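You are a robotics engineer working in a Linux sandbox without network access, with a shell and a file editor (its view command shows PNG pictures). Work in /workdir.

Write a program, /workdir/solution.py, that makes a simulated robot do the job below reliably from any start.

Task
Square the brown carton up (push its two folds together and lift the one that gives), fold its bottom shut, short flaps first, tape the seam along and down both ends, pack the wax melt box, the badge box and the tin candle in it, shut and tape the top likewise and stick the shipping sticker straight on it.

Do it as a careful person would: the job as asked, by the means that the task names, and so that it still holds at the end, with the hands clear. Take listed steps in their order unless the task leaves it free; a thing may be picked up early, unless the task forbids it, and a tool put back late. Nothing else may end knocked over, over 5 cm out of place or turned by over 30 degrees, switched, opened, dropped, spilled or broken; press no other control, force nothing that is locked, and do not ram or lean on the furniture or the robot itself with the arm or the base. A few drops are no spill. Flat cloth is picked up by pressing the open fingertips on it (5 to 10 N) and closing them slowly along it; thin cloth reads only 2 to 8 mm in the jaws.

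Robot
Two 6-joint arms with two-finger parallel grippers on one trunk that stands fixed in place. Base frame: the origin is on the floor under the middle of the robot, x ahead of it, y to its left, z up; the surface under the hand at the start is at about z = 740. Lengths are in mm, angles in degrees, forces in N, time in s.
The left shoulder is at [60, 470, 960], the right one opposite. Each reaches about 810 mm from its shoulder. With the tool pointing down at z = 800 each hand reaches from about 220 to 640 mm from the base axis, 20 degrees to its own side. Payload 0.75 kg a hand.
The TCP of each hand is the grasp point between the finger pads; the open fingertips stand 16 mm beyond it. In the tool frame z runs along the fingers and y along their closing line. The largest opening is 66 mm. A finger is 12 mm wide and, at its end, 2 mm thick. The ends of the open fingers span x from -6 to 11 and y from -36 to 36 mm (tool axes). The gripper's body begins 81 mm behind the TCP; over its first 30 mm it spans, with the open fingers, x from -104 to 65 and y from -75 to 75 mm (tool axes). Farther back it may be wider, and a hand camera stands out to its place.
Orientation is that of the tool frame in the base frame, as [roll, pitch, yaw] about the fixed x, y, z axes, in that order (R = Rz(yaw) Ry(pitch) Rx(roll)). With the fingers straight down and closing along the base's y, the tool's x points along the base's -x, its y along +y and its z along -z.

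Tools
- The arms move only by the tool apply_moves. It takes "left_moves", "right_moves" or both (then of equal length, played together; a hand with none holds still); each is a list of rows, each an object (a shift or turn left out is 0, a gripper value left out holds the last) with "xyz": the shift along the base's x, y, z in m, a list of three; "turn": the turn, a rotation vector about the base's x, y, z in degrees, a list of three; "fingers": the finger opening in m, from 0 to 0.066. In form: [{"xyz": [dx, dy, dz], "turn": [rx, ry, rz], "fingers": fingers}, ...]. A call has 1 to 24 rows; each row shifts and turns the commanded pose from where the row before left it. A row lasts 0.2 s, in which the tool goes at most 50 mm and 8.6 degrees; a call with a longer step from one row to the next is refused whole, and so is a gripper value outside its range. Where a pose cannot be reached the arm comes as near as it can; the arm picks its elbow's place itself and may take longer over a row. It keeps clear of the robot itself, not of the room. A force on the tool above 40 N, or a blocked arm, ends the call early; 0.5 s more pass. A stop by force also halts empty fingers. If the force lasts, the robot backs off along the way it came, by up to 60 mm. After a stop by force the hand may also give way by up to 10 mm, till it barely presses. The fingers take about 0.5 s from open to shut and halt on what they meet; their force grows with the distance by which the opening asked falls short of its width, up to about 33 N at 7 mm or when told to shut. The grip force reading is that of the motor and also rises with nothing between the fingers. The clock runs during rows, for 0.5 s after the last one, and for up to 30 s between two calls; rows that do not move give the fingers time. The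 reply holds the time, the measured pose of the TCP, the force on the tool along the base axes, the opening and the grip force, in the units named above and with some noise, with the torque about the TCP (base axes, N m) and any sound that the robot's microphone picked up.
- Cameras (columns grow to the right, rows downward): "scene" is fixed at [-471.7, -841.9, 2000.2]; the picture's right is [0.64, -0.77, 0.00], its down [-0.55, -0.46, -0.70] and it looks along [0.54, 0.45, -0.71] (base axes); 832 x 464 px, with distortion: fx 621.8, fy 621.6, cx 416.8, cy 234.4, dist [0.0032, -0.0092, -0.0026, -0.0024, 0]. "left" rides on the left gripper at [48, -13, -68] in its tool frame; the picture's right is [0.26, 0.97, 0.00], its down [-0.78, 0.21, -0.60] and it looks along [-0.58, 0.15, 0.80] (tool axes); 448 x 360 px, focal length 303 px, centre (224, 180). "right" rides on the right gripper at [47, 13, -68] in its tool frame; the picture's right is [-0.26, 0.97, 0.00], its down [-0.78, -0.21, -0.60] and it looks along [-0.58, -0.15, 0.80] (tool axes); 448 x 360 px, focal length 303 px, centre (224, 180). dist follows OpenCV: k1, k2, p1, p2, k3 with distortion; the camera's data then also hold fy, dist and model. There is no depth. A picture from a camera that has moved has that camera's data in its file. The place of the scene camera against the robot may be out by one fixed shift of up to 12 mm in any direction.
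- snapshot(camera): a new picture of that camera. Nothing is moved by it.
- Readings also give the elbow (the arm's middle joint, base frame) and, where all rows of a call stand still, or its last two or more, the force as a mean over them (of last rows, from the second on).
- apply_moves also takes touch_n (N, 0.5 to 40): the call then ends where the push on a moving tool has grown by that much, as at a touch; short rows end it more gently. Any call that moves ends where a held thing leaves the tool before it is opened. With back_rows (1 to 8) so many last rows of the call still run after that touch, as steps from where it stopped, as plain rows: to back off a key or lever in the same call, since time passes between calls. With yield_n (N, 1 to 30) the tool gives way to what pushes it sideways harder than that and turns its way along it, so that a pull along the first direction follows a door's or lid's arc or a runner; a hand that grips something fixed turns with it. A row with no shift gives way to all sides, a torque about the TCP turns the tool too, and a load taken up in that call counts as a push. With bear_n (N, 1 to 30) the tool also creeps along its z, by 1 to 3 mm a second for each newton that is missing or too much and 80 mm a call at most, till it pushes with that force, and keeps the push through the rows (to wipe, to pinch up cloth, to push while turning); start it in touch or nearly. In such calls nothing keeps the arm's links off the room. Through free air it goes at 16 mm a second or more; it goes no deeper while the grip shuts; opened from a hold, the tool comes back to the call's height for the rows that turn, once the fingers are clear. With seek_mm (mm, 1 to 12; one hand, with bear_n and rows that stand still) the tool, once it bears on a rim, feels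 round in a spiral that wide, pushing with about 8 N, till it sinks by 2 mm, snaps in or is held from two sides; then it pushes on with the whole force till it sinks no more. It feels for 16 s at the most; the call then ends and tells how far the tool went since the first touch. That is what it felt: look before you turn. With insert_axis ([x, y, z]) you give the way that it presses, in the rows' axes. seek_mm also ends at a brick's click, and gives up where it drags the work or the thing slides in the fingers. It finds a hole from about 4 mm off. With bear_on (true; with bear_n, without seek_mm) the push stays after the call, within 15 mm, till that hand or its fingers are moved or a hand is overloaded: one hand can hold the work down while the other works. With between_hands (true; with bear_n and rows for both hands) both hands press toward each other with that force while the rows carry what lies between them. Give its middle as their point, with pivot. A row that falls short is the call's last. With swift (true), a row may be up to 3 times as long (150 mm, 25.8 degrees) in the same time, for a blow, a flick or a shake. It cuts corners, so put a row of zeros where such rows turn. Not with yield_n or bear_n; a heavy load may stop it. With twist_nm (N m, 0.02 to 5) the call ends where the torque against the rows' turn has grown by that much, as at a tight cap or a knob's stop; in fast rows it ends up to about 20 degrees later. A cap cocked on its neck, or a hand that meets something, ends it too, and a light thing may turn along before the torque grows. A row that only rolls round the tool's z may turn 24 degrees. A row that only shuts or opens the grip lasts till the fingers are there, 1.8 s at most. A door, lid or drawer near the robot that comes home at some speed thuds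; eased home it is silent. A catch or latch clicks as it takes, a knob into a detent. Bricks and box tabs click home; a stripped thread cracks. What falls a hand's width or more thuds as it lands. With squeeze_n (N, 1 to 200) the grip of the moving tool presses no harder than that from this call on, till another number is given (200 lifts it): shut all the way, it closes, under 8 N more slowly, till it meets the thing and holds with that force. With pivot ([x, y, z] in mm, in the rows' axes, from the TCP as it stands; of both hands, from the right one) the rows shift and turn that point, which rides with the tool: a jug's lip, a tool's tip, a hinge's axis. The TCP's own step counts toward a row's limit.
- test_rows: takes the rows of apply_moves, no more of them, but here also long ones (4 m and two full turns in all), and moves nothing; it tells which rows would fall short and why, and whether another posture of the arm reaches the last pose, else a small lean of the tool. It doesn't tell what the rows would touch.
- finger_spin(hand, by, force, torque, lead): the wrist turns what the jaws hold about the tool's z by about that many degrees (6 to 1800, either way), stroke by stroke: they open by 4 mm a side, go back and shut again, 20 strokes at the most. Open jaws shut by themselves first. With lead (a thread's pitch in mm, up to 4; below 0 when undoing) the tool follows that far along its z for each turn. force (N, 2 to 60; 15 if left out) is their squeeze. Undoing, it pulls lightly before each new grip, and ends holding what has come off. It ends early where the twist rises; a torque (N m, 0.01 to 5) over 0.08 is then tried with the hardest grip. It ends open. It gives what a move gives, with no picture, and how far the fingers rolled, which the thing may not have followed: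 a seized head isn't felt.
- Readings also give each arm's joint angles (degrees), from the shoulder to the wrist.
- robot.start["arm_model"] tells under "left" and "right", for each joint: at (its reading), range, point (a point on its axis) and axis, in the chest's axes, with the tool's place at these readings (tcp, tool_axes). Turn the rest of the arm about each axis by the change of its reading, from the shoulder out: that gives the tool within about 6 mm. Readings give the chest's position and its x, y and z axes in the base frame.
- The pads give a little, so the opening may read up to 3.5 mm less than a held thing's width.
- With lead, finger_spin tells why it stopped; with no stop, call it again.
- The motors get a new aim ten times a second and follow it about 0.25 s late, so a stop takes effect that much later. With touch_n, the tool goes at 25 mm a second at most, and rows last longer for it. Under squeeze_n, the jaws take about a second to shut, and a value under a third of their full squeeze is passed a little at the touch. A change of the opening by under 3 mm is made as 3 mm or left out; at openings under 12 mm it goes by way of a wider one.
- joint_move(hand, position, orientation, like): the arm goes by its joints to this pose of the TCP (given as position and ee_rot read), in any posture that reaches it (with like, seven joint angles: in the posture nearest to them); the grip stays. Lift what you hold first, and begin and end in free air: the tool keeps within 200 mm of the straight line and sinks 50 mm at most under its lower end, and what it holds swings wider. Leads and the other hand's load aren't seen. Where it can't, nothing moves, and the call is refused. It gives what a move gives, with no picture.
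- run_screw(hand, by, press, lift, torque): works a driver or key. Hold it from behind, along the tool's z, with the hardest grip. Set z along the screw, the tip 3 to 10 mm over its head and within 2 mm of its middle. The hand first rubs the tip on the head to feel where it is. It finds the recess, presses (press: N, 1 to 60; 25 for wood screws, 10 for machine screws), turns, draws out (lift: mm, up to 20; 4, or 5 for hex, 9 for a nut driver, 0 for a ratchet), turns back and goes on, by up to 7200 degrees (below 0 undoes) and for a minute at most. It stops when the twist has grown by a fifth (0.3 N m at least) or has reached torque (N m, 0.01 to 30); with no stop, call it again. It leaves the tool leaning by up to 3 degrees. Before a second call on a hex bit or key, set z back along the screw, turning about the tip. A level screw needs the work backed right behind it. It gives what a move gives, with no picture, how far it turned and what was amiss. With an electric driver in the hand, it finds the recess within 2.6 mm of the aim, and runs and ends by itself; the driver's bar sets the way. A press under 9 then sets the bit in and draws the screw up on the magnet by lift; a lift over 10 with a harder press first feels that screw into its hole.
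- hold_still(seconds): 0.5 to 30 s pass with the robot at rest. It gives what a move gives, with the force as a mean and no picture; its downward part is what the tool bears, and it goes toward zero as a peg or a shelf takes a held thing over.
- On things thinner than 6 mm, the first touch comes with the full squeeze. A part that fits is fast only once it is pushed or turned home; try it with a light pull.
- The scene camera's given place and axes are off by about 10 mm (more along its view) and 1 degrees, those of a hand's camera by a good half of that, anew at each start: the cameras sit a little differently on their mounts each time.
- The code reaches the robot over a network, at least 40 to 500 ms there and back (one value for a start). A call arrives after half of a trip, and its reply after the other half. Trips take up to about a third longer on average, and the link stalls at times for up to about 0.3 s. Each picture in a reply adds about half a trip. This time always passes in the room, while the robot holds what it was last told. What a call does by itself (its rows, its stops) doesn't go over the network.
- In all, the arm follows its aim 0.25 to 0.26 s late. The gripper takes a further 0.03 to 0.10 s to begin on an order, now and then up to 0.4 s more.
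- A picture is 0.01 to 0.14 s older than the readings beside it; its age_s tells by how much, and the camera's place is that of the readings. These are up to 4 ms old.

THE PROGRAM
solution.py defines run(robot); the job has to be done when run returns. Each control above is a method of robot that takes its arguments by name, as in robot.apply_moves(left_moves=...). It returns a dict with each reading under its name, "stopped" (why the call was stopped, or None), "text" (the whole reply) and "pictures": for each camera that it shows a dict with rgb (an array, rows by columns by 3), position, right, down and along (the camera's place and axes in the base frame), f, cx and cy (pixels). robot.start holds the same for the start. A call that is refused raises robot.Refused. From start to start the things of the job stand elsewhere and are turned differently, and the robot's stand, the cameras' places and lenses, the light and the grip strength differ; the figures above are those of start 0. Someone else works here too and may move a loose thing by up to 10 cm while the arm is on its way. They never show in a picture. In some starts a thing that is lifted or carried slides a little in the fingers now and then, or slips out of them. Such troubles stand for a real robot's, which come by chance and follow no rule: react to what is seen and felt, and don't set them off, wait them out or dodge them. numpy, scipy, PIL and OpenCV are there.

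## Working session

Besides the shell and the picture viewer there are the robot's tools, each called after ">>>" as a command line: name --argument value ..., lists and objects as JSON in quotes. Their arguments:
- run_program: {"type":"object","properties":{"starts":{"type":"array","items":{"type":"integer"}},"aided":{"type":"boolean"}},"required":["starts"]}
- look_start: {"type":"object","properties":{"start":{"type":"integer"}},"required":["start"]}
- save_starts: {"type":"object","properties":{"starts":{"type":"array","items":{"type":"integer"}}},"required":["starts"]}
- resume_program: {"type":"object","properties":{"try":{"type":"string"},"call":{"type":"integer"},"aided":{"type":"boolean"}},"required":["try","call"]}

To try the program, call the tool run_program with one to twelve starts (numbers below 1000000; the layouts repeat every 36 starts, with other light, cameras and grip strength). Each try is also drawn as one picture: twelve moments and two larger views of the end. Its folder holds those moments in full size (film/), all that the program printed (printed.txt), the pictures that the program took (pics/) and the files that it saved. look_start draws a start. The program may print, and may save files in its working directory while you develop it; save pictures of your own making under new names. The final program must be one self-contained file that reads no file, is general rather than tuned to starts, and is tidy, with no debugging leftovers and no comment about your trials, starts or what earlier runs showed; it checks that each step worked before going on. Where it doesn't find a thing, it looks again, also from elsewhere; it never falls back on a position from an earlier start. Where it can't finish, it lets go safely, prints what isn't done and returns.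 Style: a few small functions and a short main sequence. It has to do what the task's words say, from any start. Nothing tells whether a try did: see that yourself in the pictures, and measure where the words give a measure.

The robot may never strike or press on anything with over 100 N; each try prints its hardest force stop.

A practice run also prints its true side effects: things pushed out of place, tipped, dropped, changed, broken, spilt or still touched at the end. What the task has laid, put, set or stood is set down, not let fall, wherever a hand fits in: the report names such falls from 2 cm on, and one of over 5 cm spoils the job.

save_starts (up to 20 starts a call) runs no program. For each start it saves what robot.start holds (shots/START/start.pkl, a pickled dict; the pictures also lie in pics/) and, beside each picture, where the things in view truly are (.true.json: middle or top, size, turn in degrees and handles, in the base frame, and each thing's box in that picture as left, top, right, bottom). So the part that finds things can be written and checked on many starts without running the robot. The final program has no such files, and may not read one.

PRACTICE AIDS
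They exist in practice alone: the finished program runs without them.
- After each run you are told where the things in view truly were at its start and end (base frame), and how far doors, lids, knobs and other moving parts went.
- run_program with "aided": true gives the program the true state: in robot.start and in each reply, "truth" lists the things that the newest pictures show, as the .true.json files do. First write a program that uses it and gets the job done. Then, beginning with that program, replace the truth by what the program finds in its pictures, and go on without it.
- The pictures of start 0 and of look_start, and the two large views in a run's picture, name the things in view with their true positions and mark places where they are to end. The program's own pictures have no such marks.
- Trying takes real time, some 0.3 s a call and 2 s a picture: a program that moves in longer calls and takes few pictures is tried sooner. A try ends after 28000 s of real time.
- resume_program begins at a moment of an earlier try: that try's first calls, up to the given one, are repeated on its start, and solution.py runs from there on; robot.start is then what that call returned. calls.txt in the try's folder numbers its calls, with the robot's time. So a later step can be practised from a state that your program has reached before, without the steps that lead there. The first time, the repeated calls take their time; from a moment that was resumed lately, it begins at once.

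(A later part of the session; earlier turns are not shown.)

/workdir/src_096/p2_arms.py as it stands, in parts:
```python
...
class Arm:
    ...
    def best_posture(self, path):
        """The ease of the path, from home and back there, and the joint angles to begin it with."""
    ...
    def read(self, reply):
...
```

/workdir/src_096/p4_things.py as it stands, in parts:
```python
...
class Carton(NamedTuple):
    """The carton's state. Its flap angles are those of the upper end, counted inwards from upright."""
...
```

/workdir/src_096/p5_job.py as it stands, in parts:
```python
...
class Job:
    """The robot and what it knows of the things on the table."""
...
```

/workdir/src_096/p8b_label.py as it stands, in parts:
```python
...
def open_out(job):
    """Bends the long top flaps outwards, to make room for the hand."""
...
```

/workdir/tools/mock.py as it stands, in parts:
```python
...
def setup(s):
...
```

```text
truly, at the start (base frame, mm): brown carton middle [358.0, -149.0, 742.0], turned -79.0 degrees; wax melt box middle [340.0, 203.0, 756.0], turned -85.0 degrees; brown carton inside top [314.0, -157.0, 818.0], turned -79.0 degrees; badge box middle [248.0, 177.0, 754.0], turned 1.0 degrees; tin candle middle [279.0, 95.0, 758.0], turned -152.0 degrees; shipping sticker middle [473.0, 146.0, 815.0], turned -103.0 degrees; brown carton back top flap middle [474.0, -279.0, 751.0], turned to 0.0 degrees (shut 90.0, open 0.0); brown carton back wall middle [386.0, -296.0, 751.0], turned to 178.0 degrees (shut 90.0, open 0.0); brown carton front top flap middle [445.0, -131.0, 742.0], turned to 0.0 degrees (shut 90.0, open 0.0); brown carton left top flap middle [435.0, -103.0, 748.0], turned to 0.0 degrees (shut 90.0, open 0.0); brown carton left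 wall middle [352.0, -119.0, 748.0], turned to 2.0 degrees (shut 90.0, open 0.0); brown carton back bottom flap middle [299.0, -313.0, 751.0], turned to 0.0 degrees (shut 90.0, open 0.0); label feeder middle [498.0, 141.0, 777.0], turned -103.0 degrees; brown carton front bottom flap middle [270.0, -166.0, 742.0], turned to 0.0 degrees (shut 90.0, open 0.0); brown carton left bottom flap middle [268.0, -135.0, 748.0], turned to 0.0 degrees (shut 90.0, open 0.0); red tape gun middle [506.0, -491.0, 769.0], turned -8.0 degrees
truly, at the end (base frame, mm): shipping sticker middle [384.0, -136.0, 845.0], turned -95.0 degrees; red tape gun middle [507.0, -492.0, 769.0], turned -9.0 degrees; brown carton front top flap middle [369.0, -196.0, 843.0], turned to 90.2 degrees (shut 90.0, open 0.0); label feeder middle [498.0, 141.0, 777.0], turned -103.0 degrees; brown carton left top flap middle [436.0, -158.0, 839.0], turned to 90.0 degrees (shut 90.0, open 0.0); brown carton right top flap middle [298.0, -155.0, 839.0], turned to 90.0 degrees (shut 90.0, open 0.0); brown carton left wall middle [474.0, -158.0, 792.0], turned to 88.5 degrees (shut 90.0, open 0.0); brown carton back top flap middle [365.0, -118.0, 843.0], turned to 90.3 degrees (shut 90.0, open 0.0); brown carton back wall middle [366.0, -80.0, 792.0], turned to 91.5 degrees (shut 90.0, open 0.0); brown carton right wall middle [260.0, -156.0, 792.0], turned to 88.5 degrees (shut 90.0, open 0.0)
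truly, parts that move: brown carton back top flap turns from 90 (shut) to 0 (open) degrees: 0 at the start, -68.3 to 90.3 on the way, 90.3 at the end; brown carton back wall turns from 90 (shut) to 0 (open) degrees: 178 at the start, 45 to 178 on the way, 91.5 at the end; brown carton front top flap turns from 90 (shut) to 0 (open) degrees: 0 at the start, -68.7 to 90.3 on the way, 90.2 at the end; brown carton left top flap turns from 90 (shut) to 0 (open) degrees: 0 at the start, 0 to 138.4 on the way, 90 at the end; brown carton left wall turns from 90 (shut) to 0 (open) degrees: 2 at the start, 2 to 135 on the way, 88.5 at the end; brown carton back bottom flap turns from 90 (shut) to 0 (open) degrees: 0 at the start, -5.2 to 90.3 on the way, 90 at the end; brown carton front bottom flap turns from 90 (shut) to 0 (open) degrees: 0 at the start, -0.3 to 90.1 on the way, 90 at the end; brown carton left bottom flap turns from 90 (shut) to 0 (open) degrees: 0 at the start, 0 to 145.3 on the way, 89.7 at the end

start 363: the program ran to its end; ended at 855 s after 578 calls; force stops 0; side effects: none; picture: runs/097_start363/film.png
truly, at the start (base frame, mm): brown carton middle [343.0, -178.0, 742.0], turned -91.0 degrees; wax melt box middle [413.0, -15.0, 756.0], turned -174.0 degrees; brown carton inside top [299.0, -177.0, 818.0], turned -91.0 degrees; badge box middle [245.0, 127.0, 754.0], turned 93.0 degrees; tin candle middle [282.0, -3.0, 758.0], turned -97.0 degrees; shipping sticker middle [327.0, 218.0, 815.0], turned -94.0 degrees; brown carton back top flap middle [431.0, -329.0, 751.0], turned to 0.0 degrees (shut 90.0, open 0.0); brown carton back wall middle [342.0, -328.0, 751.0], turned to 178.0 degrees (shut 90.0, open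 0.0); brown carton front top flap middle [432.0, -179.0, 742.0], turned to 0.0 degrees (shut 90.0, open 0.0); brown carton left top flap middle [429.0, -149.0, 748.0], turned to 0.0 degrees (shut 90.0, open 0.0); brown carton left wall middle [344.0, -148.0, 748.0], turned to 2.0 degrees (shut 90.0, open 0.0); brown carton back bottom flap middle [253.0, -327.0, 751.0], turned to 0.0 degrees (shut 90.0, open 0.0); brown carton front bottom flap middle [255.0, -177.0, 742.0], turned to 0.0 degrees (shut 90.0, open 0.0); brown carton left bottom flap middle [259.0, -147.0, 748.0], turned to 0.0 degrees (shut 90.0, open 0.0); leaflet middle [637.0, -120.0, 873.0], turned -100.0 degrees; label feeder middle [353.0, 216.0, 777.0], turned -94.0 degrees
truly, at the end (base frame, mm): brown carton middle [341.0, -265.0, 792.0], turned -177.0 degrees; wax melt box middle [544.0, 327.0, 756.0], turned -180.0 degrees; badge box middle [263.0, 361.0, 754.0], turned 0.0 degrees; tin candle middle [435.0, 323.0, 758.0], turned -63.0 degrees; shipping sticker middle [327.0, 218.0, 815.0], turned -94.0 degrees; brown carton front top flap middle [341.0, -265.0, 881.0], turned to 0.4 degrees (shut 90.0, open 0.0); label feeder middle [353.0, 216.0, 777.0], turned -94.0 degrees; brown carton left top flap middle [441.0, -183.0, 877.0], turned to 0.0 degrees (shut 90.0, open 0.0); brown carton right top flap middle [228.0, -194.0, 877.0], turned to -0.0 degrees (shut 90.0, open 0.0); brown carton back top flap middle [327.0, -112.0, 881.0], turned to -1.1 degrees (shut 90.0, open 0.0); brown carton left wall middle [441.0, -183.0, 792.0], turned to 87.4 degrees (shut 90.0, open 0.0); brown carton right wall middle [228.0, -194.0, 792.0], turned to 87.4 degrees (shut 90.0, open 0.0);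 brown carton right bottom flap middle [266.0, -191.0, 746.0], turned to 90.0 degrees (shut 90.0, open 0.0); red tape gun middle [432.0, -657.0, 769.0], turned 4.0 degrees; brown carton back wall middle [327.0, -112.0, 792.0], turned to 92.6 degrees (shut 90.0, open 0.0)
truly, parts that move: brown carton back top flap turns from 90 (shut) to 0 (open) degrees: 0 at the start, -1.1 to 2.4 on the way, -1.1 at the end; brown carton back wall turns from 90 (shut) to 0 (open) degrees: 178 at the start, 45 to 178 on the way, 92.6 at the end; brown carton front top flap turns from 90 (shut) to 0 (open) degrees: 0 at the start, -0.4 to 1.3 on the way, 0.4 at the end; brown carton left top flap turns from 90 (shut) to 0 (open) degrees: 0 at the start, 0 to 0 on the way, 0 at the end; brown carton left wall turns from 90 (shut) to 0 (open) degrees: 2 at the start, 2 to 135 on the way, 87.4 at the end; brown carton back bottom flap turns from 90 (shut) to 0 (open) degrees: 0 at the start, -4.8 to 90.3 on the way, 90.3 at the end; brown carton front bottom flap turns from 90 (shut) to 0 (open) degrees: 0 at the start, 0 to 90.3 on the way, 90.2 at the end; brown carton left bottom flap turns from 90 (shut) to 0 (open) degrees: 0 at the start, 0 to 144.9 on the way, 90 at the end
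FAILED flare

start 368: the program ran to its end; ended at 1436 s after 823 calls; force stops 0; side effects: none; picture: runs/097_start368/film.png
truly, at the start (base frame, mm): brown carton middle [281.0, -245.0, 742.0], turned -84.0 degrees; wax melt box middle [231.0, -18.0, 756.0], turned -91.0 degrees; brown carton inside top [237.0, -250.0, 818.0], turned -84.0 degrees; badge box middle [350.0, 1.0, 754.0], turned -128.0 degrees; tin candle middle [363.0, 108.0, 758.0], turned -67.0 degrees; shipping sticker middle [471.0, -11.0, 815.0], turned -96.0 degrees; label feeder middle [497.0, -14.0, 777.0], turned -96.0 degrees; brown carton left wall middle [278.0, -215.0, 748.0], turned to 2.0 degrees (shut 90.0, open 0.0); brown carton left top flap middle [363.0, -206.0, 748.0], turned to 0.0 degrees (shut 90.0, open 0.0); brown carton back wall middle [298.0, -394.0, 751.0], turned to 178.0 degrees (shut 90.0, open 0.0); brown carton back top flap middle [386.0, -385.0, 751.0], turned to 0.0 degrees (shut 90.0, open 0.0); brown carton left bottom flap middle [194.0, -225.0, 748.0], turned to 0.0 degrees (shut 90.0, open 0.0); brown carton front top flap middle [370.0, -236.0, 742.0], turned to 0.0 degrees (shut 90.0, open 0.0); brown carton back bottom flap middle [210.0, -404.0, 751.0], turned to 0.0 degrees (shut 90.0, open 0.0); brown carton front bottom flap middle [193.0, -255.0, 742.0], turned to 0.0 degrees (shut 90.0, open 0.0); red tape gun middle [334.0, -598.0, 769.0], turned 23.0 degrees
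truly, at the end (base frame, mm): brown carton middle [363.0, -228.0, 792.0], turned 178.0 degrees; shipping sticker middle [378.0, -127.0, 845.0], turned -94.0 degrees; red tape gun middle [337.0, -597.0, 769.0], turned 22.0 degrees; brown carton front top flap middle [365.0, -190.0, 843.0], turned to 90.2 degrees (shut 90.0, open 0.0); brown carton back top flap middle [365.0, -112.0, 843.0], turned to 90.3 degrees (shut 90.0, open 0.0); brown carton back wall middle [366.0, -74.0, 792.0], turned to 91.4 degrees (shut 90.0, open 0.0); label feeder middle [497.0, -14.0, 777.0], turned -96.0 degrees; brown carton left top flap middle [433.0, -155.0, 839.0], turned to 90.0 degrees (shut 90.0, open 0.0); brown carton right top flap middle [296.0, -147.0, 839.0], turned to 90.0 degrees (shut 90.0, open 0.0); leaflet middle [685.0, -359.0, 873.0], turned -100.0 degrees; brown carton left wall middle [471.0, -155.0, 792.0], turned to 88.6 degrees (shut 90.0, open 0.0); brown carton right wall middle [258.0, -147.0, 792.0], turned to 88.6 degrees (shut 90.0, open 0.0)
truly, parts that move: brown carton left wall turns from 90 (shut) to 0 (open) degrees: 2 at the start, 2 to 133.3 on the way, 88.6 at the end; brown carton left top flap turns from 90 (shut) to 0 (open) degrees: 0 at the start, 0 to 138.2 on the way, 90 at the end; brown carton back wall turns from 90 (shut) to 0 (open) degrees: 178 at the start, 46.7 to 178 on the way, 91.4 at the end; brown carton back top flap turns from 90 (shut) to 0 (open) degrees: 0 at the start, -68.3 to 90.3 on the way, 90.3 at the end; brown carton left bottom flap turns from 90 (shut) to 0 (open) degrees: 0 at the start, 0 to 144.5 on the way, 89.7 at the end; brown carton front top flap turns from 90 (shut) to 0 (open) degrees: 0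 at the start, -67.7 to 90.3 on the way, 90.2 at the end; brown carton back bottom flap turns from 90 (shut) to 0 (open) degrees: 0 at the start, -12.4 to 90.4 on the way, 90 at the end; brown carton front bottom flap turns from 90 (shut) to 0 (open) degrees: 0 at the start, -1.6 to 90.2 on the way, 90 at the end

start 373: the program ran to its end; ended at 1375 s after 830 calls; force stops 0; side effects: none; picture: runs/097_start373/film.png
truly, at the start (base frame, mm): brown carton middle [367.0, -212.0, 742.0], turned -113.0 degrees; wax melt box middle [371.0, -26.0, 756.0], turned -81.0 degrees; brown carton inside top [326.0, -195.0, 818.0], turned -113.0 degrees; badge box middle [269.0, 108.0, 754.0], turned 114.0 degrees; tin candle middle [261.0, -5.0, 758.0], turned -42.0 degrees; shipping sticker middle [510.0, 2.0, 815.0], turned -88.0 degrees; label feeder middle [536.0, 4.0, 777.0], turned -88.0 degrees; brown carton back top flap middle [392.0, -384.0, 751.0], turned to 0.0 degrees (shut 90.0, open 0.0); brown carton front top flap middle [449.0, -246.0, 742.0], turned to 0.0 degrees (shut 90.0, open 0.0); brown carton left top flap middle [457.0, -217.0, 748.0], turned to 0.0 degrees (shut 90.0, open 0.0); brown carton left bottom flap middle [300.0, -152.0, 748.0], turned to 0.0 degrees (shut 90.0, open 0.0); brown carton right top flap middle [377.0, -411.0, 744.0], turned to -0.0 degrees (shut 90.0, open 0.0); brown carton back wall middle [310.0, -350.0, 751.0], turned to 178.0 degrees (shut 90.0, open 0.0); brown carton left wall middle [379.0, -184.0, 748.0], turned to 2.0 degrees (shut 90.0, open 0.0); brown carton right wall middle [298.0, -378.0, 744.0], turned to 2.0 degrees (shut 90.0, open 0.0); brown carton front bottom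 flap middle [285.0, -178.0, 742.0], turned to 0.0 degrees (shut 90.0, open 0.0)
truly, at the end (base frame, mm): brown carton middle [365.0, -228.0, 792.0], turned 178.0 degrees; shipping sticker middle [379.0, -127.0, 845.0], turned -93.0 degrees; red tape gun middle [447.0, -576.0, 769.0], turned 19.0 degrees; brown carton front top flap middle [366.0, -189.0, 843.0], turned to 90.2 degrees (shut 90.0, open 0.0); brown carton left top flap middle [434.0, -153.0, 839.0], turned to 90.0 degrees (shut 90.0, open 0.0); brown carton back top flap middle [365.0, -112.0, 843.0], turned to 90.3 degrees (shut 90.0, open 0.0); brown carton back wall middle [366.0, -74.0, 792.0], turned to 91.2 degrees (shut 90.0, open 0.0); brown carton right top flap middle [297.0, -148.0, 839.0], turned to 90.0 degrees (shut 90.0, open 0.0); label feeder middle [536.0, 4.0, 777.0], turned -88.0 degrees; brown carton left wall middle [472.0, -154.0, 792.0], turned to 88.8 degrees (shut 90.0, open 0.0); brown carton front bottom flap middle [366.0, -189.0, 742.0], turned to 90.0 degrees (shut 90.0, open 0.0); brown carton right wall middle [258.0, -148.0, 792.0], turned to 88.8 degrees (shut 90.0, open 0.0)
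truly, parts that move: brown carton back top flap turns from 90 (shut) to 0 (open) degrees: 0 at the start, -68.8 to 90.3 on the way, 90.3 at the end; brown carton front top flap turns from 90 (shut) to 0 (open) degrees: 0 at the start, -67.6 to 90.3 on the way, 90.2 at the end; brown carton left top flap turns from 90 (shut) to 0 (open) degrees: 0 at the start, 0 to 139.3 on the way, 90 at the end; brown carton left bottom flap turns from 90 (shut) to 0 (open) degrees: 0 at the start, 0 to 144.2 on the way, 89.7 at the end; brown carton right top flap turns from 90 (shut) to 0 (open) degrees: -0 at the start, -0 to 143.2 on the way, 90 at the end; brown carton back wall turns from 90 (shut) to 0 (open) degrees: 178 at the start, 46.1 to 178 on the way, 91.2 at the end; brown carton left wall turns from 90 (shut) to 0 (open) degrees: 2 at the start, 2 to 133.9 on the way, 88.8 at the end; brown carton right wall turns from 90 (shut) to 0 (open) degrees: 2 at the start, 2 to 133.9 on the way, 88.8 at the end

start 376: the program ran to its end; ended at 1297 s after 803 calls; force stops 0; side effects: none; picture: runs/097_start376/film.png
truly, at the start (base frame, mm): brown carton middle [280.0, -86.0, 742.0], turned -71.0 degrees; wax melt box middle [334.0, 282.0, 756.0], turned -83.0 degrees; brown carton inside top [238.0, -100.0, 818.0], turned -71.0 degrees; badge box middle [243.0, 172.0, 754.0], turned -5.0 degrees; tin candle middle [469.0, 74.0, 758.0], turned -172.0 degrees; shipping sticker middle [463.0, 226.0, 815.0], turned -97.0 degrees; label feeder middle [489.0, 223.0, 777.0], turned -97.0 degrees; brown carton left top flap middle [351.0, -30.0, 748.0], turned to 0.0 degrees (shut 90.0, open 0.0); brown carton front top flap middle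 [364.0, -57.0, 742.0], turned to 0.0 degrees (shut 90.0, open 0.0); brown carton left wall middle [270.0, -57.0, 748.0], turned to 2.0 degrees (shut 90.0, open 0.0); brown carton back top flap middle [412.0, -199.0, 751.0], turned to 0.0 degrees (shut 90.0, open 0.0); brown carton back wall middle [328.0, -228.0, 751.0], turned to 178.0 degrees (shut 90.0, open 0.0); brown carton left bottom flap middle [190.0, -84.0, 748.0], turned to 0.0 degrees (shut 90.0, open 0.0); brown carton front bottom flap middle [196.0, -114.0, 742.0], turned to 0.0 degrees (shut 90.0, open 0.0); brown carton back bottom flap middle [244.0, -256.0, 751.0], turned to 0.0 degrees (shut 90.0, open 0.0); leaflet middle [731.0, -63.0, 873.0], turned -92.0 degrees
truly, at the end (base frame, mm): brown carton middle [371.0, -193.0, 792.0], turned 178.0 degrees; shipping sticker middle [385.0, -87.0, 845.0], turned -93.0 degrees; red tape gun middle [431.0, -465.0, 769.0], turned -8.0 degrees; brown carton front top flap middle [372.0, -154.0, 843.0], turned to 90.2 degrees (shut 90.0, open 0.0); label feeder middle [489.0, 223.0, 777.0], turned -97.0 degrees; brown carton left top flap middle [439.0, -119.0, 839.0], turned to 90.0 degrees (shut 90.0, open 0.0); brown carton right top flap middle [302.0, -113.0, 839.0], turned to 90.0 degrees (shut 90.0, open 0.0); brown carton back top flap middle [370.0, -77.0, 843.0], turned to 90.3 degrees (shut 90.0, open 0.0); brown carton back wall middle [371.0, -39.0, 792.0], turned to 91.8 degrees (shut 90.0, open 0.0); brown carton left wall middle [477.0, -119.0, 792.0], turned to 88.2 degrees (shut 90.0, open 0.0); brown carton right wall middle [264.0, -113.0, 792.0], turned to 88.2 degrees (shut 90.0, open 0.0)
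truly, parts that move: brown carton left top flap turns from 90 (shut) to 0 (open) degrees: 0 at the start, 0 to 141.1 on the way, 90 at the end; brown carton front top flap turns from 90 (shut) to 0 (open) degrees: 0 at the start, -72.2 to 90.3 on the way, 90.2 at the end; brown carton left wall turns from 90 (shut) to 0 (open) degrees: 2 at the start, 2 to 134.1 on the way, 88.2 at the end; brown carton back top flap turns from 90 (shut) to 0 (open) degrees: 0 at the start, -66.9 to 90.3 on the way, 90.3 at the end; brown carton back wall turns from 90 (shut) to 0 (open) degrees: 178 at the start, 45.9 to 178 on the way, 91.8 at the end; brown carton left bottom flap turns from 90 (shut) to 0 (open) degrees: 0 at the start, 0 to 144.5 on the way, 89.7 at the end; brown carton front bottom flap turns from 90 (shut) to 0 (open) degrees: 0 at the start, 0 to 90.3 on the way, 90 at the end; brown carton back bottom flap turns from 90 (shut) to 0 (open) degrees: 0 at the start, -11.6 to 90.3 on the way, 90 at the end

start 377: the program ran to its end; ended at 1375 s after 760 calls; force stops 0; side effects: none; picture: runs/097_start377/film.png
truly, at the start (base frame, mm): brown carton middle [350.0, -59.0, 742.0], turned -89.0 degrees; wax melt box middle [482.0, 98.0, 756.0], turned 12.0 degrees; brown carton inside top [306.0, -60.0, 818.0], turned -89.0 degrees; badge box middle [339.0, 321.0, 754.0], turned -117.0 degrees; tin candle middle [313.0, 113.0, 758.0], turned 107.0 degrees; shipping sticker middle [454.0, 290.0, 815.0], turned -90.0 degrees; brown carton left bottom flap middle [265.0, -31.0, 748.0], turned to 0.0 degrees (shut 90.0, open 0.0); brown carton front bottom flap middle [262.0, -61.0, 742.0], turned to 0.0 degrees (shut 90.0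, open 0.0); brown carton left wall middle [350.0, -29.0, 748.0], turned to 2.0 degrees (shut 90.0, open 0.0); brown carton left top flap middle [435.0, -27.0, 748.0], turned to 0.0 degrees (shut 90.0, open 0.0); brown carton back bottom flap middle [265.0, -211.0, 751.0], turned to 0.0 degrees (shut 90.0, open 0.0); brown carton front top flap middle [439.0, -57.0, 742.0], turned to 0.0 degrees (shut 90.0, open 0.0); brown carton back wall middle [354.0, -209.0, 751.0], turned to 178.0 degrees (shut 90.0, open 0.0); brown carton right bottom flap middle [269.0, -241.0, 744.0], turned to -0.0 degrees (shut 90.0, open 0.0); label feeder middle [480.0, 290.0, 777.0], turned -90.0 degrees; brown carton right wall middle [354.0, -239.0, 744.0], turned to 2.0 degrees (shut 90.0, open 0.0)
truly, at the end (base frame, mm): brown carton middle [371.0, -226.0, 792.0], turned -177.0 degrees; shipping sticker middle [381.0, -127.0, 845.0], turned -89.0 degrees; red tape gun middle [384.0, -417.0, 769.0], turned 9.0 degrees; brown carton front top flap middle [370.0, -188.0, 843.0], turned to 90.2 degrees (shut 90.0, open 0.0); brown carton right top flap middle [298.0, -152.0, 839.0], turned to 90.0 degrees (shut 90.0, open 0.0); brown carton left top flap middle [435.0, -147.0, 839.0], turned to 90.0 degrees (shut 90.0, open 0.0); label feeder middle [480.0, 290.0, 777.0], turned -90.0 degrees; brown carton back top flap middle [363.0, -111.0, 843.0], turned to 90.3 degrees (shut 90.0, open 0.0); brown carton right wall middle [260.0, -154.0, 792.0], turned to 88.9 degrees (shut 90.0, open 0.0); brown carton left wall middle [473.0, -145.0, 792.0], turned to 88.9 degrees (shut 90.0, open 0.0); brown carton back wall middle [362.0, -73.0, 792.0], turned to 91.1 degrees (shut 90.0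, open 0.0)
truly, parts that move: brown carton left bottom flap turns from 90 (shut) to 0 (open) degrees: 0 at the start, 0 to 145 on the way, 89.7 at the end; brown carton front bottom flap turns from 90 (shut) to 0 (open) degrees: 0 at the start, -1.6 to 90.3 on the way, 90 at the end; brown carton left wall turns from 90 (shut) to 0 (open) degrees: 2 at the start, 2 to 134.2 on the way, 88.9 at the end; brown carton left top flap turns from 90 (shut) to 0 (open) degrees: 0 at the start, 0 to 138.3 on the way, 90 at the end; brown carton back bottom flap turns from 90 (shut) to 0 (open) degrees: 0 at the start, -6.1 to 90.3 on the way, 90 at the end; brown carton front top flap turns from 90 (shut) to 0 (open) degrees: 0 at the start, -69.6 to 90.3 on the way, 90.2 at the end; brown carton back wall turns from 90 (shut) to 0 (open) degrees: 178 at the start, 45.8 to 178 on the way, 91.1 at the end; brown carton right bottom flap turns from 90 (shut) to 0 (open) degrees: -0 at the start, -0 to 145.5 on the way, 89.7 at the end
```

```bash
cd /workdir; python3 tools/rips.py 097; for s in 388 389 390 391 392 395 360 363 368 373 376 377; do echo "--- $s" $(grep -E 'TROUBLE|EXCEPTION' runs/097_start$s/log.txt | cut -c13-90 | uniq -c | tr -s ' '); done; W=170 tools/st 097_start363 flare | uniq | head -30
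```

```text
s360 tom  -1   9 ........11...1.|....1...12221.1...|..........11...! True
s360 top  -2   9 .......1.1......|...1.1.221221....|........1..1...! True
s363 tom   8  -3 ........................1.1.|.................... T:the tape did not stick to the top T:e commanded pose is now the measured one False
s363 tom   1  12 ..1...............1..1..|....1..1221221....|.........1.1..1! True
s368 tom   5  12 ....1.1..1..|....1.11122211....|....11..11...! True
s368 top   0   8 ....11..1...|....11.112121.....|....11...1..! True
s373 tom   2   8 ..1..1..1..|....1..1222121....|...1..1.1..! True
s373 top   0   9 ....1.1..1...|...1.11122121....|...1....1..! True
s376 tom   5  11 ....11...1..|......11122211....|......11.1..! True
s376 top   3  11 ....11..1...|.....1.112122.....|....11..1...! True
s377 tom  -5  10 ......1.1..1..|....1..1221221....|......1...1.11.! True
s377 top  -6  11 ......!.1..1...|...1.11122111....|......1...1..1! True
s388 tom   1   8 ....1.1..1..|....1..1122111....|..111.11...! True
s388 top   1   8 ....11..1....|....11111221.....|...1.1..1..! True
s389 tom   3   7 ....11...1..|....1.11122121....|..1.1..1...! True
s389 top   2   7 ....11...1...|...1.11212211....|....1.1.1...! True
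s390 tom   5  11 ......1.1..1...|...1..1212221....|......1...1....! True
s390 top   1  11 ..1.....1...|...1.11122211....|......1...1...! True
s391 tom   3  11 ......1.1..1..|....1.11122211....|.....1...1....! True
s391 top   4  12 ......1.1..1...|...1.11122211....|.......1..1..1..! True
s392 tom  -2  12 ......1.1..1..|....1..1112111....|......11..1....! True
s392 top  -0  13 .......1.1..1..|....1.11122111....|.......1.1..1.1! True
s395 tom  -1  11 ....1.1..1..|....1.11122211....|..1.11..1...! False
s395 top  -0  11 ....1.1..1...|...1.11122211....|....11...1..! True
--- 388
--- 389
--- 390
--- 391 1 the left hand has no proper hold
--- 392 3 a move was stopped: out of reach
--- 395 1 the left hand has no proper hold
--- 360
--- 363 1 the tape did not stick to the top 1 a move was stopped: stopped in row 4 (right hand): the held thing left the to 6 the left arm cannot follow its path
--- 368 1 a move was stopped: stopped in row 6 (left hand): the held thing left the too 1 a move was stopped: stopped in row 5 (left hand): the held thing left the too 1 the left arm cannot follow its path
--- 373 1 the left hand has no proper hold 1 a move was stopped: stopped in row 5 (left hand): the held thing left the too 1 a move was stopped: stopped in row 4 (left hand): the held thing left the too
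--- 376 1 a move was stopped: stopped in row 6 (right hand): the held thing left the to 1 the left hand has no proper hold
--- 377
==== flare call 538 MB 306 cpu 45 real 1618 sim 823.4
## TROUBLE the left arm cannot follow its path
## [547] see_carton upright 333.5 -187.9 2.7 92.9 flaps 3 0 -2 2 q 0.90 | true 334.3 -188.5 792.1 az -177.2 uz 0.00 vz 1.00 th 87 ft=0 rt=0 rb=90 bt=-1 lt=0
## TROUBLE the left arm cannot follow its path
## [556] see_carton upright 333.9 -187.9 2.8 92.9 flaps 3 0 -2 2 q 0.92 | true 334.3 -188.5 792.1 az -177.2 uz 0.00 vz 1.00 th 87 ft=0 rt=0 rb=90 bt=-1 lt=0
## TROUBLE the left arm cannot follow its path
## [565] see_carton upright 333.4 -187.9 2.8 92.9 flaps 2 0 -1 2 q 0.92 | true 334.3 -188.5 792.1 az -177.2 uz 0.00 vz 1.00 th 87 ft=0 rt=0 rb=90 bt=-1 lt=0
## TROUBLE the left arm cannot follow its path
## [574] see_carton upright 333.5 -187.9 2.8 92.9 flaps 3 0 -2 2 q 0.92 | true 334.3 -188.5 792.1 az -177.2 uz 0.00 vz 1.00 th 87 ft=0 rt=0 rb=90 bt=-1 lt=0
## TROUBLE the left arm cannot follow its path
==== FAILED Traceback (most recent call last):
```

```bash
cd /workdir; cat src/p6_goods.py; sed -n '1,200p' src/p8b_label.py
```

```text
# ---------------------------------------------------------------- the goods

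PACKING = {  # its place along the seam and above the floor, the hand's lean, and the grip's offset to the leaning side
    "wax melt box": (46, 0, 18, 24), "badge box": (-48, 0, 7, -26), "tin candle": (2, 32, 16, 0)}
PARKING = [(x, y) for y in range(185, 400, 35) for x in range(265, 590 if y > 310 else 450, 35)]
TIGHT_PARKING = [(x, y) for y in range(175, 420, 15) for x in range(245, 590 if y > 310 else 450, 15)]
HANDING_OVER = [(x, y) for y in (0, 50, -50) for x in (310, 370, 260)]


def carrying_path(good, start, turn, lean, offset, way, tilt=0):
    """From above the good to above the end of the way, whose x axes point to the side that the hand leans to."""
    grasp = Pose((offset - 10 * sind(lean)) * X + (good.size[2] / 2 - 14) * UP, rotation(tilt * X) @ frame(leaning(X, lean), X))
    pick = start.carry(Pose(ZERO, rotation(turn * UP))).carry(grasp)
    way = [pose.carry(grasp) for pose in way]
    over = pick.moved(max(100, way[0].p[2] - pick.p[2] - 20) * UP)
    return [pick.moved(100 * UP).opened(OPEN), pick, over, *way]


def packed_pose(good, carton):
    along, height = PACKING[good.name][:2]
    return on_table(*carton.at(along, 0, 0)[:2], carton.angle + 180, 2 * BOARD + height + good.size[2] / 2)


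def packing_paths(good, start, carton):
    along, height, lean, offset = PACKING[good.name]
    end = packed_pose(good, carton)
    inside = end.moved(-10 * (along > 20) * carton.u)
    over = inside.moved((185 - height) * UP)
    way = [over.moved(170 * Y), over, inside.moved(30 * UP), end.moved(12 * UP), end.moved(-1.5 * UP)]
    return [carrying_path(good, start, turn, lean, offset, way) for turn in range(0, 360, good.period)]


def leeway(arm, path, obstacles, tight=None):
    """The lesser of the hand's room at the pick, or at the tight poses, and the arm's ease along the path."""
    parts = [part for pose in tight or path[1:2] for part in placed(pose, HAND_PARTS)]
    x, _, z = cloud(parts).T
    room = min(gap(obstacles, parts), np.maximum(x - PLATFORM_FRONT, z - PLATFORM_TOP).min() + 3)
    return min(room, arm.best_posture(path)[0]) if room > 4 else room - 50


def carry(job, arm, good, path):
    rig, before = job.rig, good.pose
    rig.enter({arm: path})
    good.locate([rig.view(arm), rig.view()])
    shift, turn = good.pose.p - before.p, wrap(rotvec(good.pose.R @ before.R.T)[2], good.period)
    if norm(shift) > 12 or abs(turn) > 7 and good.period > 90:
        raise Trouble(f"the {good.name} has been moved")
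    rig.go(arm, path[1].moved(shift + 40 * UP), free=True)
    rig.go(arm, path[1].moved(shift), step=15, touch_n=18)
    rig.take_hold(arm, good.size[1], squeeze=12)
    try:
        rig.go(arm, *path[2:-2], step=25, free=True)
        rig.check_hold(arm, good.size[1])
    except Trouble:
        rig.retrace(arm, path[1:-2])
        raise
    rig.strive(arm, *path[-2:], step=6)
    rig.grip(arm, good.size[1] + 10)
    rig.go(arm, *path[-2:2:-1], step=25)
    rig.leave(arm)


def parking_ways(job, good, obstacles):
    """The left hand parks the good; or else the right hand passes it on, or one of them first brings it nearer."""
    left, right = job.rig.arms

    def way(arm, end, turn, lean, tilt=0):
        return arm, end, carrying_path(good, good.pose, turn, lean, 0, [end.moved(z * UP) for z in (100, 12, -1.5)], tilt)

    def roomy(end, margin=25):
        on_top = end.p[0] > job.rig.table_front + 35 and end.p[1] < job.rig.table_left - 35
        return on_top and gap(obstacles, placed(end, good.solids)) > margin

    for arm, places, margin in ((left, PARKING, 25), (right, HANDING_OVER, 25), (left, TIGHT_PARKING, 12)):
        ends = [good.lying(x, y, side) for x, y in sorted(places, key=lambda xy: norm(good.pose.p[:2] - xy))
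                for side in (180, 135 * arm.side, 90 * arm.side, 45 * arm.side)]
        fitting = (end for end in ends if roomy(end, margin) and (arm is right or readiness(job, good, end, obstacles) >= 10))
        ends = list(itertools.islice(fitting, 4))
        for lean, tilt in ((0, 0), (15, 0), (30, 0), (45, 0), (0, 13), (0, -13)):
            yield from (way(arm, end, turn, lean, tilt) for end in ends for turn in range(0, 360, good.period))
    for skew, arm, distance in itertools.product((0, 20, -20), (left, right), (120, 80, 170)):
        x, y, _ = good.pose.p + distance * heading(bearing(arm.shoulder - good.pose.p))
        for turn, lean in itertools.product(range(skew, 340, good.period), (15, 30, 45, 60)):
            end = good.lying(x, y, bearing(good.pose.R[:, 0]) + turn)
            if roomy(end):
                yield way(arm, end, turn, lean)


def readiness(job, good, pose, obstacles):
    carton = Carton(*PACKING_PLACES[0], stance="upright")
    return max(leeway(job.rig.left, path, obstacles) for path in packing_paths(good, pose, carton))


def park(job, good):
    """Puts it out of the carton's way, where the left hand can take it later."""
    job.find(good)
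    obstacles = job.obstacles(but=good)
    if good.pose.p[1] > (160 if job.carton.stance == "lying" else 0) and readiness(job, good, good.pose, obstacles) >= 7:
        return True
    arm, end, path = choose(parking_ways(job, good, obstacles), lambda way: leeway(way[0], way[2], obstacles, way[2][1::4]), 8)
    carry(job, arm, good, path)
    good.pose = end


def share_inside(view, good, carton):
    """How much of the good's colour shows inside the carton, however dim, against all that could."""
    shown = cv2.medianBlur(layer(view, *good.colours), 5) > .5
    inside = outline(view, placed(carton.pose, [block(ZERO, (206, 146, 96))]))[1]
    return (shown * inside).sum() / (outline(view, placed(packed_pose(good, carton), good.faces[0]))[1].sum() + 1)


def is_packed(job, good):
    views = (view for eye in (-25, 10) for view in look(job.rig, job.rig.left, job.carton.at(eye, 0, 240), job.carton.pose.p))
    return any(share_inside(view, good, job.carton) > .12 for view in views)


def pack(job, good):
    left = job.rig.left
    if good in job.packed:
        if is_packed(job, good):
            return True
        job.packed.remove(good)
    job.repeat(drag, PACKING_PLACES)
    job.repeat(park, good)
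    obstacles = job.obstacles(but=good)
    path = choose(packing_paths(good, good.pose, job.carton), lambda path: leeway(left, path, obstacles), 12)
    job.packed.append(good)
    job.expect()
    carry(job, left, good, path)


# ---------------------------------------------------------------- the shut carton

TURNING_PLACES = [(x, -110 - 20 * k, angle) for x, angle in ((330, 2), (315, 8)) for k in range(5)]


def clasping_paths(job, carton, place, turning):
    """Both hands' paths to hold the carton by its long sides and take it to the place, turned over or not.

    One hand is open and the other nearly shut, so that three points are sure to bear.
    """
    def tips(arm, part, lift, off=0, push=10):
        x, y, angle = carton[:3] + part * (vec(*place) - carton[:3])
        turn, inward = 180 * part * turning, -arm.side * Y
        lean = 12 - turn / 7.5
        height = 108 * sind(turn) + max(126 * cosd(turn), -54 * cosd(turn)) if turning else carton.pose.p[2] - TABLE
        body = on_table(x + 15 * sind(turn), y, angle, height + lift + 55 * sind(turn) ** 2)
        body = body.carry(Pose(ZERO, rotation(turn * Y)))
        hand = Pose(-(79 + off) * inward + (0 if turning else 32) * UP, frame(slope(inward, -lean), UP if turning else -UP))
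        return body.carry(hand).opened(OPEN if arm.side > 0 or off > 30 else 15).pushing(push * body.R @ inward)

    lift = 20 if turning else 5
    return {arm: [tips(arm, 0, 150, 50, 0), tips(arm, 0, 0, 20, 0), tips(arm, 0, 0, 0, 0), tips(arm, 0, 0),
                  *[tips(arm, part, lift) for part in np.linspace(0, 1, 13)],
                  tips(arm, 1, -3), tips(arm, 1, 0, 0, 0), tips(arm, 1, 0, 20, 0), tips(arm, 1, 170, 40, 0)]
            for arm in job.rig.arms}


def clasp(job, place, turning=False):
    rig, carton = job.rig, job.carton
    paths = clasping_paths(job, carton, place, turning)
    job.approach(paths, Carton(*place, stance="upright") if turning else carton.put(place))
    for first, last, step in ((1, 2, 30), (2, 4, 8), (4, -4, 20), (-4, -2, 8), (-2, None, 25)):
        rig.move({arm: path[first:last] for arm, path in paths.items()}, step=step, turn=6, free=first == 1)
    rig.leave(*rig.arms)


def turn_over(job):
    """Turns the carton end over end onto its taped bottom; first it is moved, if there is no room for that."""
    carton = Carton(*job.see_carton()[:4], 90, 90, 90, 90, "inverted")
    if seam_is_taped(job, carton).mean() < .5:
        job.carton = job.carton if job.carton.stance == "upright" else Carton(*carton[:4], stance="upright")
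        return True
    job.carton = carton

    def sweep(start, place):
        path = clasping_paths(job, start, place, True)[job.rig.left]
        flared = Carton(*place, left=-70, right=-70, stance="upright")
        return [part for pose in path[1:-1] for part in placed(pose, HAND_PARTS)] + flared.parts()

    place = job.clear_place(TURNING_PLACES, lambda place: sweep(carton.put(place), place))
    clasp(job, place, turning=carton.is_at(place) or job.room(sweep(carton, place)) > 12)


def open_out(job):
    """Bends the long top flaps outwards, to make room for the hand."""
    carton = job.see_carton()
    if max(carton.left, carton.right) < -19:
        return True
    bend(job, {arm: arm.side * carton.w for arm in job.rig.arms}, max(carton.left, carton.right), -70,
         lambda angle: (58, 20), (0, 25, -25), carton._replace(left=-42, right=-42))


# ---------------------------------------------------------------- the sticker

STICKER_PLACE = vec(14, 30, 0)  # along and across the carton's top
PEELING = [(0, 0), (-10, 3), (-30, 10), (-55, 30), (-80, 70), (-90, 130)]  # along the sticker, and up
LAYING = [(-25, 130), (-25, 85), (-25, 55), (-28, 45), (-34, 35), (-39, 25), (-42, 16), (-44, 9), (-45, 4)]
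LETTING_GO = [(-49, 4), (-54, 5), (-60, 8), (-75, 16), (-100, 40), (-110, 120)]


def peeling_path(feeder, grasp, twist):
    peel = [feeder.carry(Pose(vec(along * cosd(twist) ** 1.5 - 71, 0, 37.5 + up), np.eye(3))).carry(grasp)
            for along, up in PEELING]
    before = peel[0].moved(-45 * peel[0].R[:, 2])
    return [before.moved(110 * UP).opened(OPEN), before.opened(30), *peel]


def laying_path(carton, grasp):
    return [Pose(carton.at(*STICKER_PLACE + (along, 0, up)), carton.pose.R @ rotation(7 * Y)).carry(grasp)
            for along, up in LAYING + LETTING_GO]


def pressing_path(carton):
    presses = [Pose(carton.at(*STICKER_PLACE + (along, 0, 1)), frame(leaning(-carton.w, 25), carton.w))
               for along in (26, 0, -22, -42, 40)]
    return [presses[0].moved(100 * UP - 110 * carton.w).opened(OPEN), *presses]


def peel_sticker(job):
    """The left fingers take the sticker's free end, straight on or over a corner; gives their grasp on it."""
    rig, arm, obstacles = job.rig, job.rig.left, cKDTree(cloud(job.carton.parts()))
    job.find(job.feeder)

    def way_with(twist, side):
        grasp = Pose(-np.clip(twist, -26, 26) * Y, rotation(twist * slope(X, 65)) @ frame(slope(X, -25), side * Y))
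        return grasp, peeling_path(job.feeder.pose, grasp, twist) + laying_path(job.carton, grasp)

    grasp, path = choose((way_with(twist, side) for twist in sorted(range(-72, 73, 12), key=abs) for side in (1, -1)),
                         lambda way: leeway(arm, way[1], obstacles, way[1][1:7]), 12)
    rig.enter({arm: path})
    rig.go(arm, path[1], free=True)
    rig.go(arm, path[2], step=10, free=True)
    rig.grip(arm, 0, squeeze_n=12)
    rig.go(arm, *path[3:3 + len(PEELING)], step=12, free=True)
    return grasp


def lay_sticker(job, grasp):
    """The left hand lays it down, and draws back from under its end while the right fingertips press it on."""
    rig, (left, right) = job.rig, job.rig.arms
    rig.enter({right: pressing_path(job.carton)})
    carton, quality = place_carton([rig.view(), rig.view(right)], job.carton)
    if quality > .5 and not carton.is_at(job.carton[:3], 8, 4):
        job.carton = carton
    job.expect()
    path, (_, *presses) = laying_path(job.carton, grasp), pressing_path(job.carton)
    rig.go(left, path[0], free=True)
    rig.go(left, *path[1:len(LAYING)], step=6)
    rig.go(right, presses[0].moved(40 * UP).opened(20), free=True)
    for k, press in enumerate(presses):
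        rig.go(right, press.moved(12 * UP), press.pushing(-10 * UP), step=6)
        if k == 1:
            rig.grip(left, 10)
            rig.go(left, *path[len(LAYING):-1], step=6)
            rig.go(left, path[-1])
        rig.go(right, press.moved(12 * UP), step=6)
    rig.go(right, presses[-1].moved(100 * UP))
    rig.leave(left, right)


def sticker_on(job):
    """The sticker's place along and across the carton's top and its turn there, if it is seen."""
    carton = job.carton

    def shape(numbers):
        pose = Pose(carton.at(*numbers[:2], .5), rotation((carton.angle + numbers[2]) * UP))
        return placed(pose, [block(ZERO, (114, 76, .2))])

    numbers, quality = best_fit(shape, [STICKER_PLACE], (20, 20, 15), job.views, WHITE)
    return numbers if quality > .5 else None


def label(job):
    job.see_carton()
    place = sticker_on(job)
    if place is None:
        if is_in_sealing_place(job, 35, 15):
            lay_sticker(job, peel_sticker(job))
        return False
    if abs(wrap(place[2], 90)) > 8:
        raise Trouble("the sticker is on, but askew")
    return True
```

```bash
cd /workdir; for s in 391 392 395 368 373 376; do echo "--- $s"; grep -E -B2 -A1 'TROUBLE' runs/097_start$s/log.txt | grep -v -E '^--|! stopped|strive' | sed 's/ op / op/; s/ F .* op/ op/; s/a move was stopped: stopped in //; s/; the commanded.*//' | cut -c1-130; done
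```

```text
--- 391
[90] carry l 272.8 -39.1 761.0 e 1.2 -0.6 -1.0 op65.5 q 66 52 62 3 66 -27
[91] take_hold l 272.2 -37.5 756.9 e 0.5 1.1 -5.1 op0.0 q 66 52 63 3 66 -27
  ## TROUBLE the left hand has no proper hold
--- 392
[88] take_hold r 482.4 -35.6 759.3 e -1.3 -0.2 -2.7 op52.7 q 44 55 57 5 55 -25
      ! right hand out of reach, approached as far as the arm can: row 12 (row 12: the arm would meet the other arm; short by 7.0 
  ## TROUBLE a move was stopped: out of reach
[89] carry r 412.8 -12.8 860.6 e -0.0 -0.0 -0.0 op52.7 q 56 42 61 -11 65 35
      ! right hand out of reach, approached as far as the arm can: row 1 (row 1: the arm would meet the other arm; short by 9.0 mm
  ## TROUBLE a move was stopped: out of reach
[111] take_hold r 487.7 -25.9 757.6 e -0.6 -0.4 -4.4 op52.9 q 46 58 52 1 56 -11
      ! right hand out of reach, approached as far as the arm can: row 8 (row 8: the arm would meet the other arm; short by 9.0 mm
  ## TROUBLE a move was stopped: out of reach
[112] carry r 459.1 -13.1 859.0 e -0.0 -0.0 -0.0 op52.9 q 51 48 52 -6 66 12
--- 395
[468] carry l 371.6 344.4 760.2 e 0.8 -2.1 2.2 op65.1 q 11 20 129 35 33 -112
[469] take_hold l 369.6 345.7 755.5 e -1.2 -0.8 -2.5 op0.0 q 11 21 129 34 32 -111
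  ## TROUBLE the left hand has no proper hold
--- 368
[67] take_hold l 363.6 108.1 761.1 e 0.3 0.7 -0.9 op53.2 q 50 38 89 -1 52 -100
  ## TROUBLE row 6 (left hand): the held thing left the tool
[68] carry l 364.7 112.6 861.7 e -0.0 -0.0 -0.0 op36.0 q 50 28 86 -1 66 -94
[106] take_hold l 229.8 -19.1 755.1 e -0.6 0.3 -2.9 op54.6 q 66 51 67 12 69 156
  ## TROUBLE row 5 (left hand): the held thing left the tool
[107] carry l 234.4 -12.1 859.6 e -0.0 -0.0 -0.0 op34.0 q 66 41 64 11 81 155
[117] jump l 280 65 1007 q 44 2 110 55 51 94
  ## [119] look_at wax melt box 226.4 -19.7 -93.9 7.5 | true ([227.0, -19.0, 756.0], -93.0, 0)
  ## TROUBLE the left arm cannot follow its path
--- 373
[70] carry l 270.8 106.4 753.9 e -0.2 0.1 -0.1 op65.9 q 62 33 102 -5 44 -5
[71] take_hold l 271.0 107.7 751.7 e -0.1 1.5 -2.3 op0.7 q 62 33 103 -5 44 -5
  ## TROUBLE the left hand has no proper hold
[481] take_hold l 388.7 291.2 755.2 e -1.7 -0.1 -2.8 op51.2 q 26 36 100 5 61 -159
  ## TROUBLE row 5 (left hand): the held thing left the tool
[482] carry l 391.5 291.3 870.8 e -0.0 -0.0 -0.0 op40.0 q 26 23 96 3 78 -157
[534] take_hold l 272.0 188.0 752.7 e -0.4 1.3 -1.3 op49.0 q 52 27 115 4 42 -136
  ## TROUBLE row 4 (left hand): the held thing left the tool
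[535] carry l 270.1 186.0 850.3 e -0.0 -0.0 -0.0 op31.1 q 52 14 113 2 58 -133
--- 376
[254] take_hold r 368.6 -672.9 748.6 e -0.5 -1.6 -0.4 op21.6 q -28 31 109 -14 49 -25
      ! heard: thud | stopped in row 6 (right hand): the held thing left the tool
  ## TROUBLE row 6 (right hand): the held thing left the tool
[257] tape r 519.5 -326.7 1079.3 e -0.0 -0.0 -0.0 op0.0 q -5 10 120 109 75 41
[489] carry l 214.5 171.6 753.0 e -1.0 -0.0 -1.0 op65.9 q 59 24 121 10 39 -131
[490] take_hold l 213.7 172.6 751.2 e -1.8 1.1 -2.8 op0.0 q 59 24 121 10 39 -131
  ## TROUBLE the left hand has no proper hold
```

```bash
cd /workdir; for d in runs/09[467]_start*; do a=$(sed -n '/^==== flip/,/^==== flare/p' $d/log.txt | grep see_carton | tail -1 | awk '{print $5,$6,$7}'); b=$(sed -n '/^==== stand/,/^==== shut_b/p' $d/log.txt | grep see_carton | tail -1 | awk '{print $5,$6,$7}'); echo "${d#runs/0} stand $b flip $a"; done | sed 's/_start/ /' | pr -2 -t -w 150
```

```text
94 1 stand 343.3 -119.4 -62.0 flip					   96 21 stand 341.6 -121.2 -63.2 flip 334.9 -107.8 2.7
94 10 stand 339.4 -116.3 -63.4 flip 334.1 -111.3 1.6			   96 22 stand 345.7 -120.5 -61.7 flip 337.5 -101.1 3.7
94 11 stand 333.6 -103.9 -64.6 flip 334.4 -111.1 1.2			   96 25 stand 343.4 -121.4 -62.4 flip 337.5 -112.3 3.1
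94 12 stand 337.5 -121.1 -62.6 flip 332.3 -111.6 3.6			   96 26 stand 341.5 -122.5 -61.7 flip 333.1 -109.8 2.5
94 15 stand  flip							   96 27 stand 343.9 -114.0 -62.3 flip 333.4 -106.0 3.0
94 2 stand  flip							   96 9 stand 335.9 -118.5 -61.9 flip 334.9 -110.6 1.4
94 23 stand 338.2 -117.0 -64.5 flip 339.4 -111.4 5.1			   97 360 stand 341.2 -118.6 -61.8 flip 334.2 -108.9 1.9
94 34 stand 343.7 -122.4 -61.9 flip 331.6 -109.8 1.6			   97 363 stand 339.7 -118.9 -64.4 flip 333.3 -187.6 2.7
94 4 stand 340.4 -123.2 -61.6 flip 329.2 -116.4 2.6			   97 368 stand 304.3 -164.7 -62.8 flip 335.4 -172.2 2.0
94 6 stand 339.3 -115.9 -63.8 flip 333.4 -109.7 2.0			   97 373 stand 331.8 -126.6 -61.5 flip 338.5 -111.3 2.6
94 7 stand 345.4 -124.8 -62.9 flip 331.7 -169.9 1.8			   97 376 stand 338.8 -122.4 -62.8 flip 334.3 -110.4 3.4
94 9 stand 333.3 -123.5 -63.1 flip 335.6 -107.6 2.4			   97 377 stand 338.8 -117.3 -62.5 flip 333.6 -111.2 2.3
96 1 stand 338.7 -118.2 -62.9 flip 332.4 -108.1 0.8			   97 388 stand 340.9 -115.6 -62.2 flip 335.9 -109.9 1.4
96 14 stand 344.4 -118.0 -62.1 flip 333.9 -107.1 1.8			   97 389 stand 341.8 -118.6 -62.5 flip 332.8 -107.3 2.8
96 15 stand 345.1 -120.8 -62.3 flip 334.2 -108.7 1.5			   97 390 stand 340.2 -120.5 -63.0 flip 331.9 -109.1 2.3
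96 18 stand 336.3 -121.0 -62.8 flip 338.0 -109.7 4.5			   97 391 stand 336.3 -120.7 -63.4 flip 329.9 -109.5 1.1
96 19 stand 345.8 -120.6 -61.3 flip 330.3 -115.1 0.4			   97 392 stand 350.1 -126.6 -63.5 flip 335.8 -107.7 2.0
96 2 stand 337.6 -119.4 -62.7 flip 334.8 -114.4 2.0			   97 395 stand 340.6 -122.1 -61.5 flip 332.0 -112.0 2.9
```

```bash
cd /workdir; cp -r src src_097; cat tools/mock_extra.py; cat > /tmp/t.py <<'E'
import sys; sys.argv=['x']; __name__='m'
exec(open('/workdir/tools/mock.py').read())
job=setup(0); rig=job.rig
def appr(s,paths,outcome): raise KeyError([round(a.best_posture(p)[0]) for a,p in paths.items()])
Job.approach=appr
for ang in (-6,4,14):
  for y in (-90,-110,-135,-160,-170,-177,-185):
    out=[]
    for x in (285,305,325,345,365):
        job.carton=Carton(x,y,ang,92,2,0,-2,0,'upright'); job.guesses=[]
        try: open_out(job)
        except KeyError as e: out.append(str(e))
    print(ang,y,*out)
E
python3 /tmp/t.py
```

```text
look=lambda *a,**k:[]
see_hold=lambda job:(0,float(os.environ.get('SW',SWIVEL)))
_place=Roller.place
def place(s,tw):
    p=_place(s,tw); p[0]=np.sign(p[0])*124; return p
Roller.place=place
seam_is_taped=lambda job,c:np.array([job.carton.stance=="inverted"])
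is_taped=lambda job:min(job.carton.left,job.carton.right)>80
is_packed=lambda job,good:True
Job.find=lambda s,t,**k:None
def _see(s):
    if s.guesses: s.carton,s.guesses=s.guesses[0],[]
    return s.carton
Job.see_carton=_see
sticker_on=lambda job:getattr(job,'stuck',None)
_label=label
def label(job):
    p=job.see_carton()[:3]; r=_label(job)
    if job.see_carton()[:3]==p: job.stuck=vec(0,0,0)
    else: W[('label','place',str(np.round(job.carton[:3])))]=(0,'')
    return r
_clasp=clasp
def clasp(job,place,turning=False):
    if not turning: W[('shift','place',str(np.round(place)))]=(0,'')
    _clasp(job,place,turning)
_ps=peel_sticker
def peel_sticker(job):
    g=_ps(job); W[('twist','','')]=(0 if g.p[1] else 1,(g.p[1],np.round(rotvec(g.R)))); return g
_bend=bend
def bend(job,sides,first,last,*a):
    if last<100: return _bend(job,sides,first,last,*a)
    P=job.carton.parts(); tree=cKDTree(np.vstack([p[0]+np.array(list(itertools.product(np.linspace(0,1,70),np.linspace(0,1,25),(0,1))))@(p[[4,2,1]]-p[0]) for p in (P[1],P[7])])); mv=job.rig.move
    def move(paths,**k):
        for arm,path in paths.items():
            for p in path:
                H=np.vstack([h[0]+np.array(list(itertools.product(*[np.linspace(0,1,14)]*3)))@(h[[4,2,1]]-h[0]) for h in placed(p,HAND_PARTS[4:])])
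                note(('short '+job.carton.stance,arm.name[0],'rail'),tree.query(H,distance_upper_bound=40)[0].min())
        mv(paths,**k)
    job.rig.move=move; _bend(job,sides,first,last,*a); job.rig.move=mv
-6 -90 [32, 29] [34, 31] [31, 32] [25, 33] [19, 35]
-6 -110 [30, 30] [27, 31] [22, 33] [15, 34] [18, 35]
-6 -135 [20, 31] [14, 32] [19, 34] [12, 35] [15, 36]
-6 -160 [17, 33] [11, 34] [16, 35] [7, 36] [-999, 37]
-6 -170 [11, 34] [17, 35] [9, 35] [-4, 36] [-999, 38]
-6 -177 [19, 34] [12, 35] [3, 36] [-999, 37] [-999, 38]
-6 -185 [14, 35] [6, 36] [-999, 36] [-999, 37] [-999, 38]
4 -90 [19, 35] [21, 36] [23, 38] [25, 39] [26, 40]
4 -110 [18, 36] [20, 37] [21, 38] [23, 40] [16, 40]
4 -135 [16, 37] [18, 38] [15, 39] [21, 40] [14, 40]
4 -160 [11, 38] [18, 39] [13, 40] [19, 40] [11, 40]
4 -170 [15, 39] [12, 40] [19, 40] [13, 40] [3, 40]
4 -177 [14, 39] [19, 40] [15, 40] [7, 40] [-8, 40]
4 -185 [16, 40] [16, 40] [9, 40] [-1, 40] [-999, 40]
14 -90 [31, 37] [32, 37] [10, 37] [12, 37] [14, 37]
14 -110 [30, 37] [32, 37] [31, 37] [11, 37] [12, 37]
14 -135 [28, 37] [24, 37] [19, 37] [13, 37] [12, 37]
14 -160 [15, 37] [23, 37] [18, 37] [11, 37] [12, 37]
14 -170 [22, 37] [17, 37] [11, 37] [19, 37] [11, 37]
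14 -177 [18, 37] [12, 37] [20, 37] [15, 37] [7, 37]
14 -185 [12, 37] [21, 37] [16, 37] [9, 37] [-2, 37]
```

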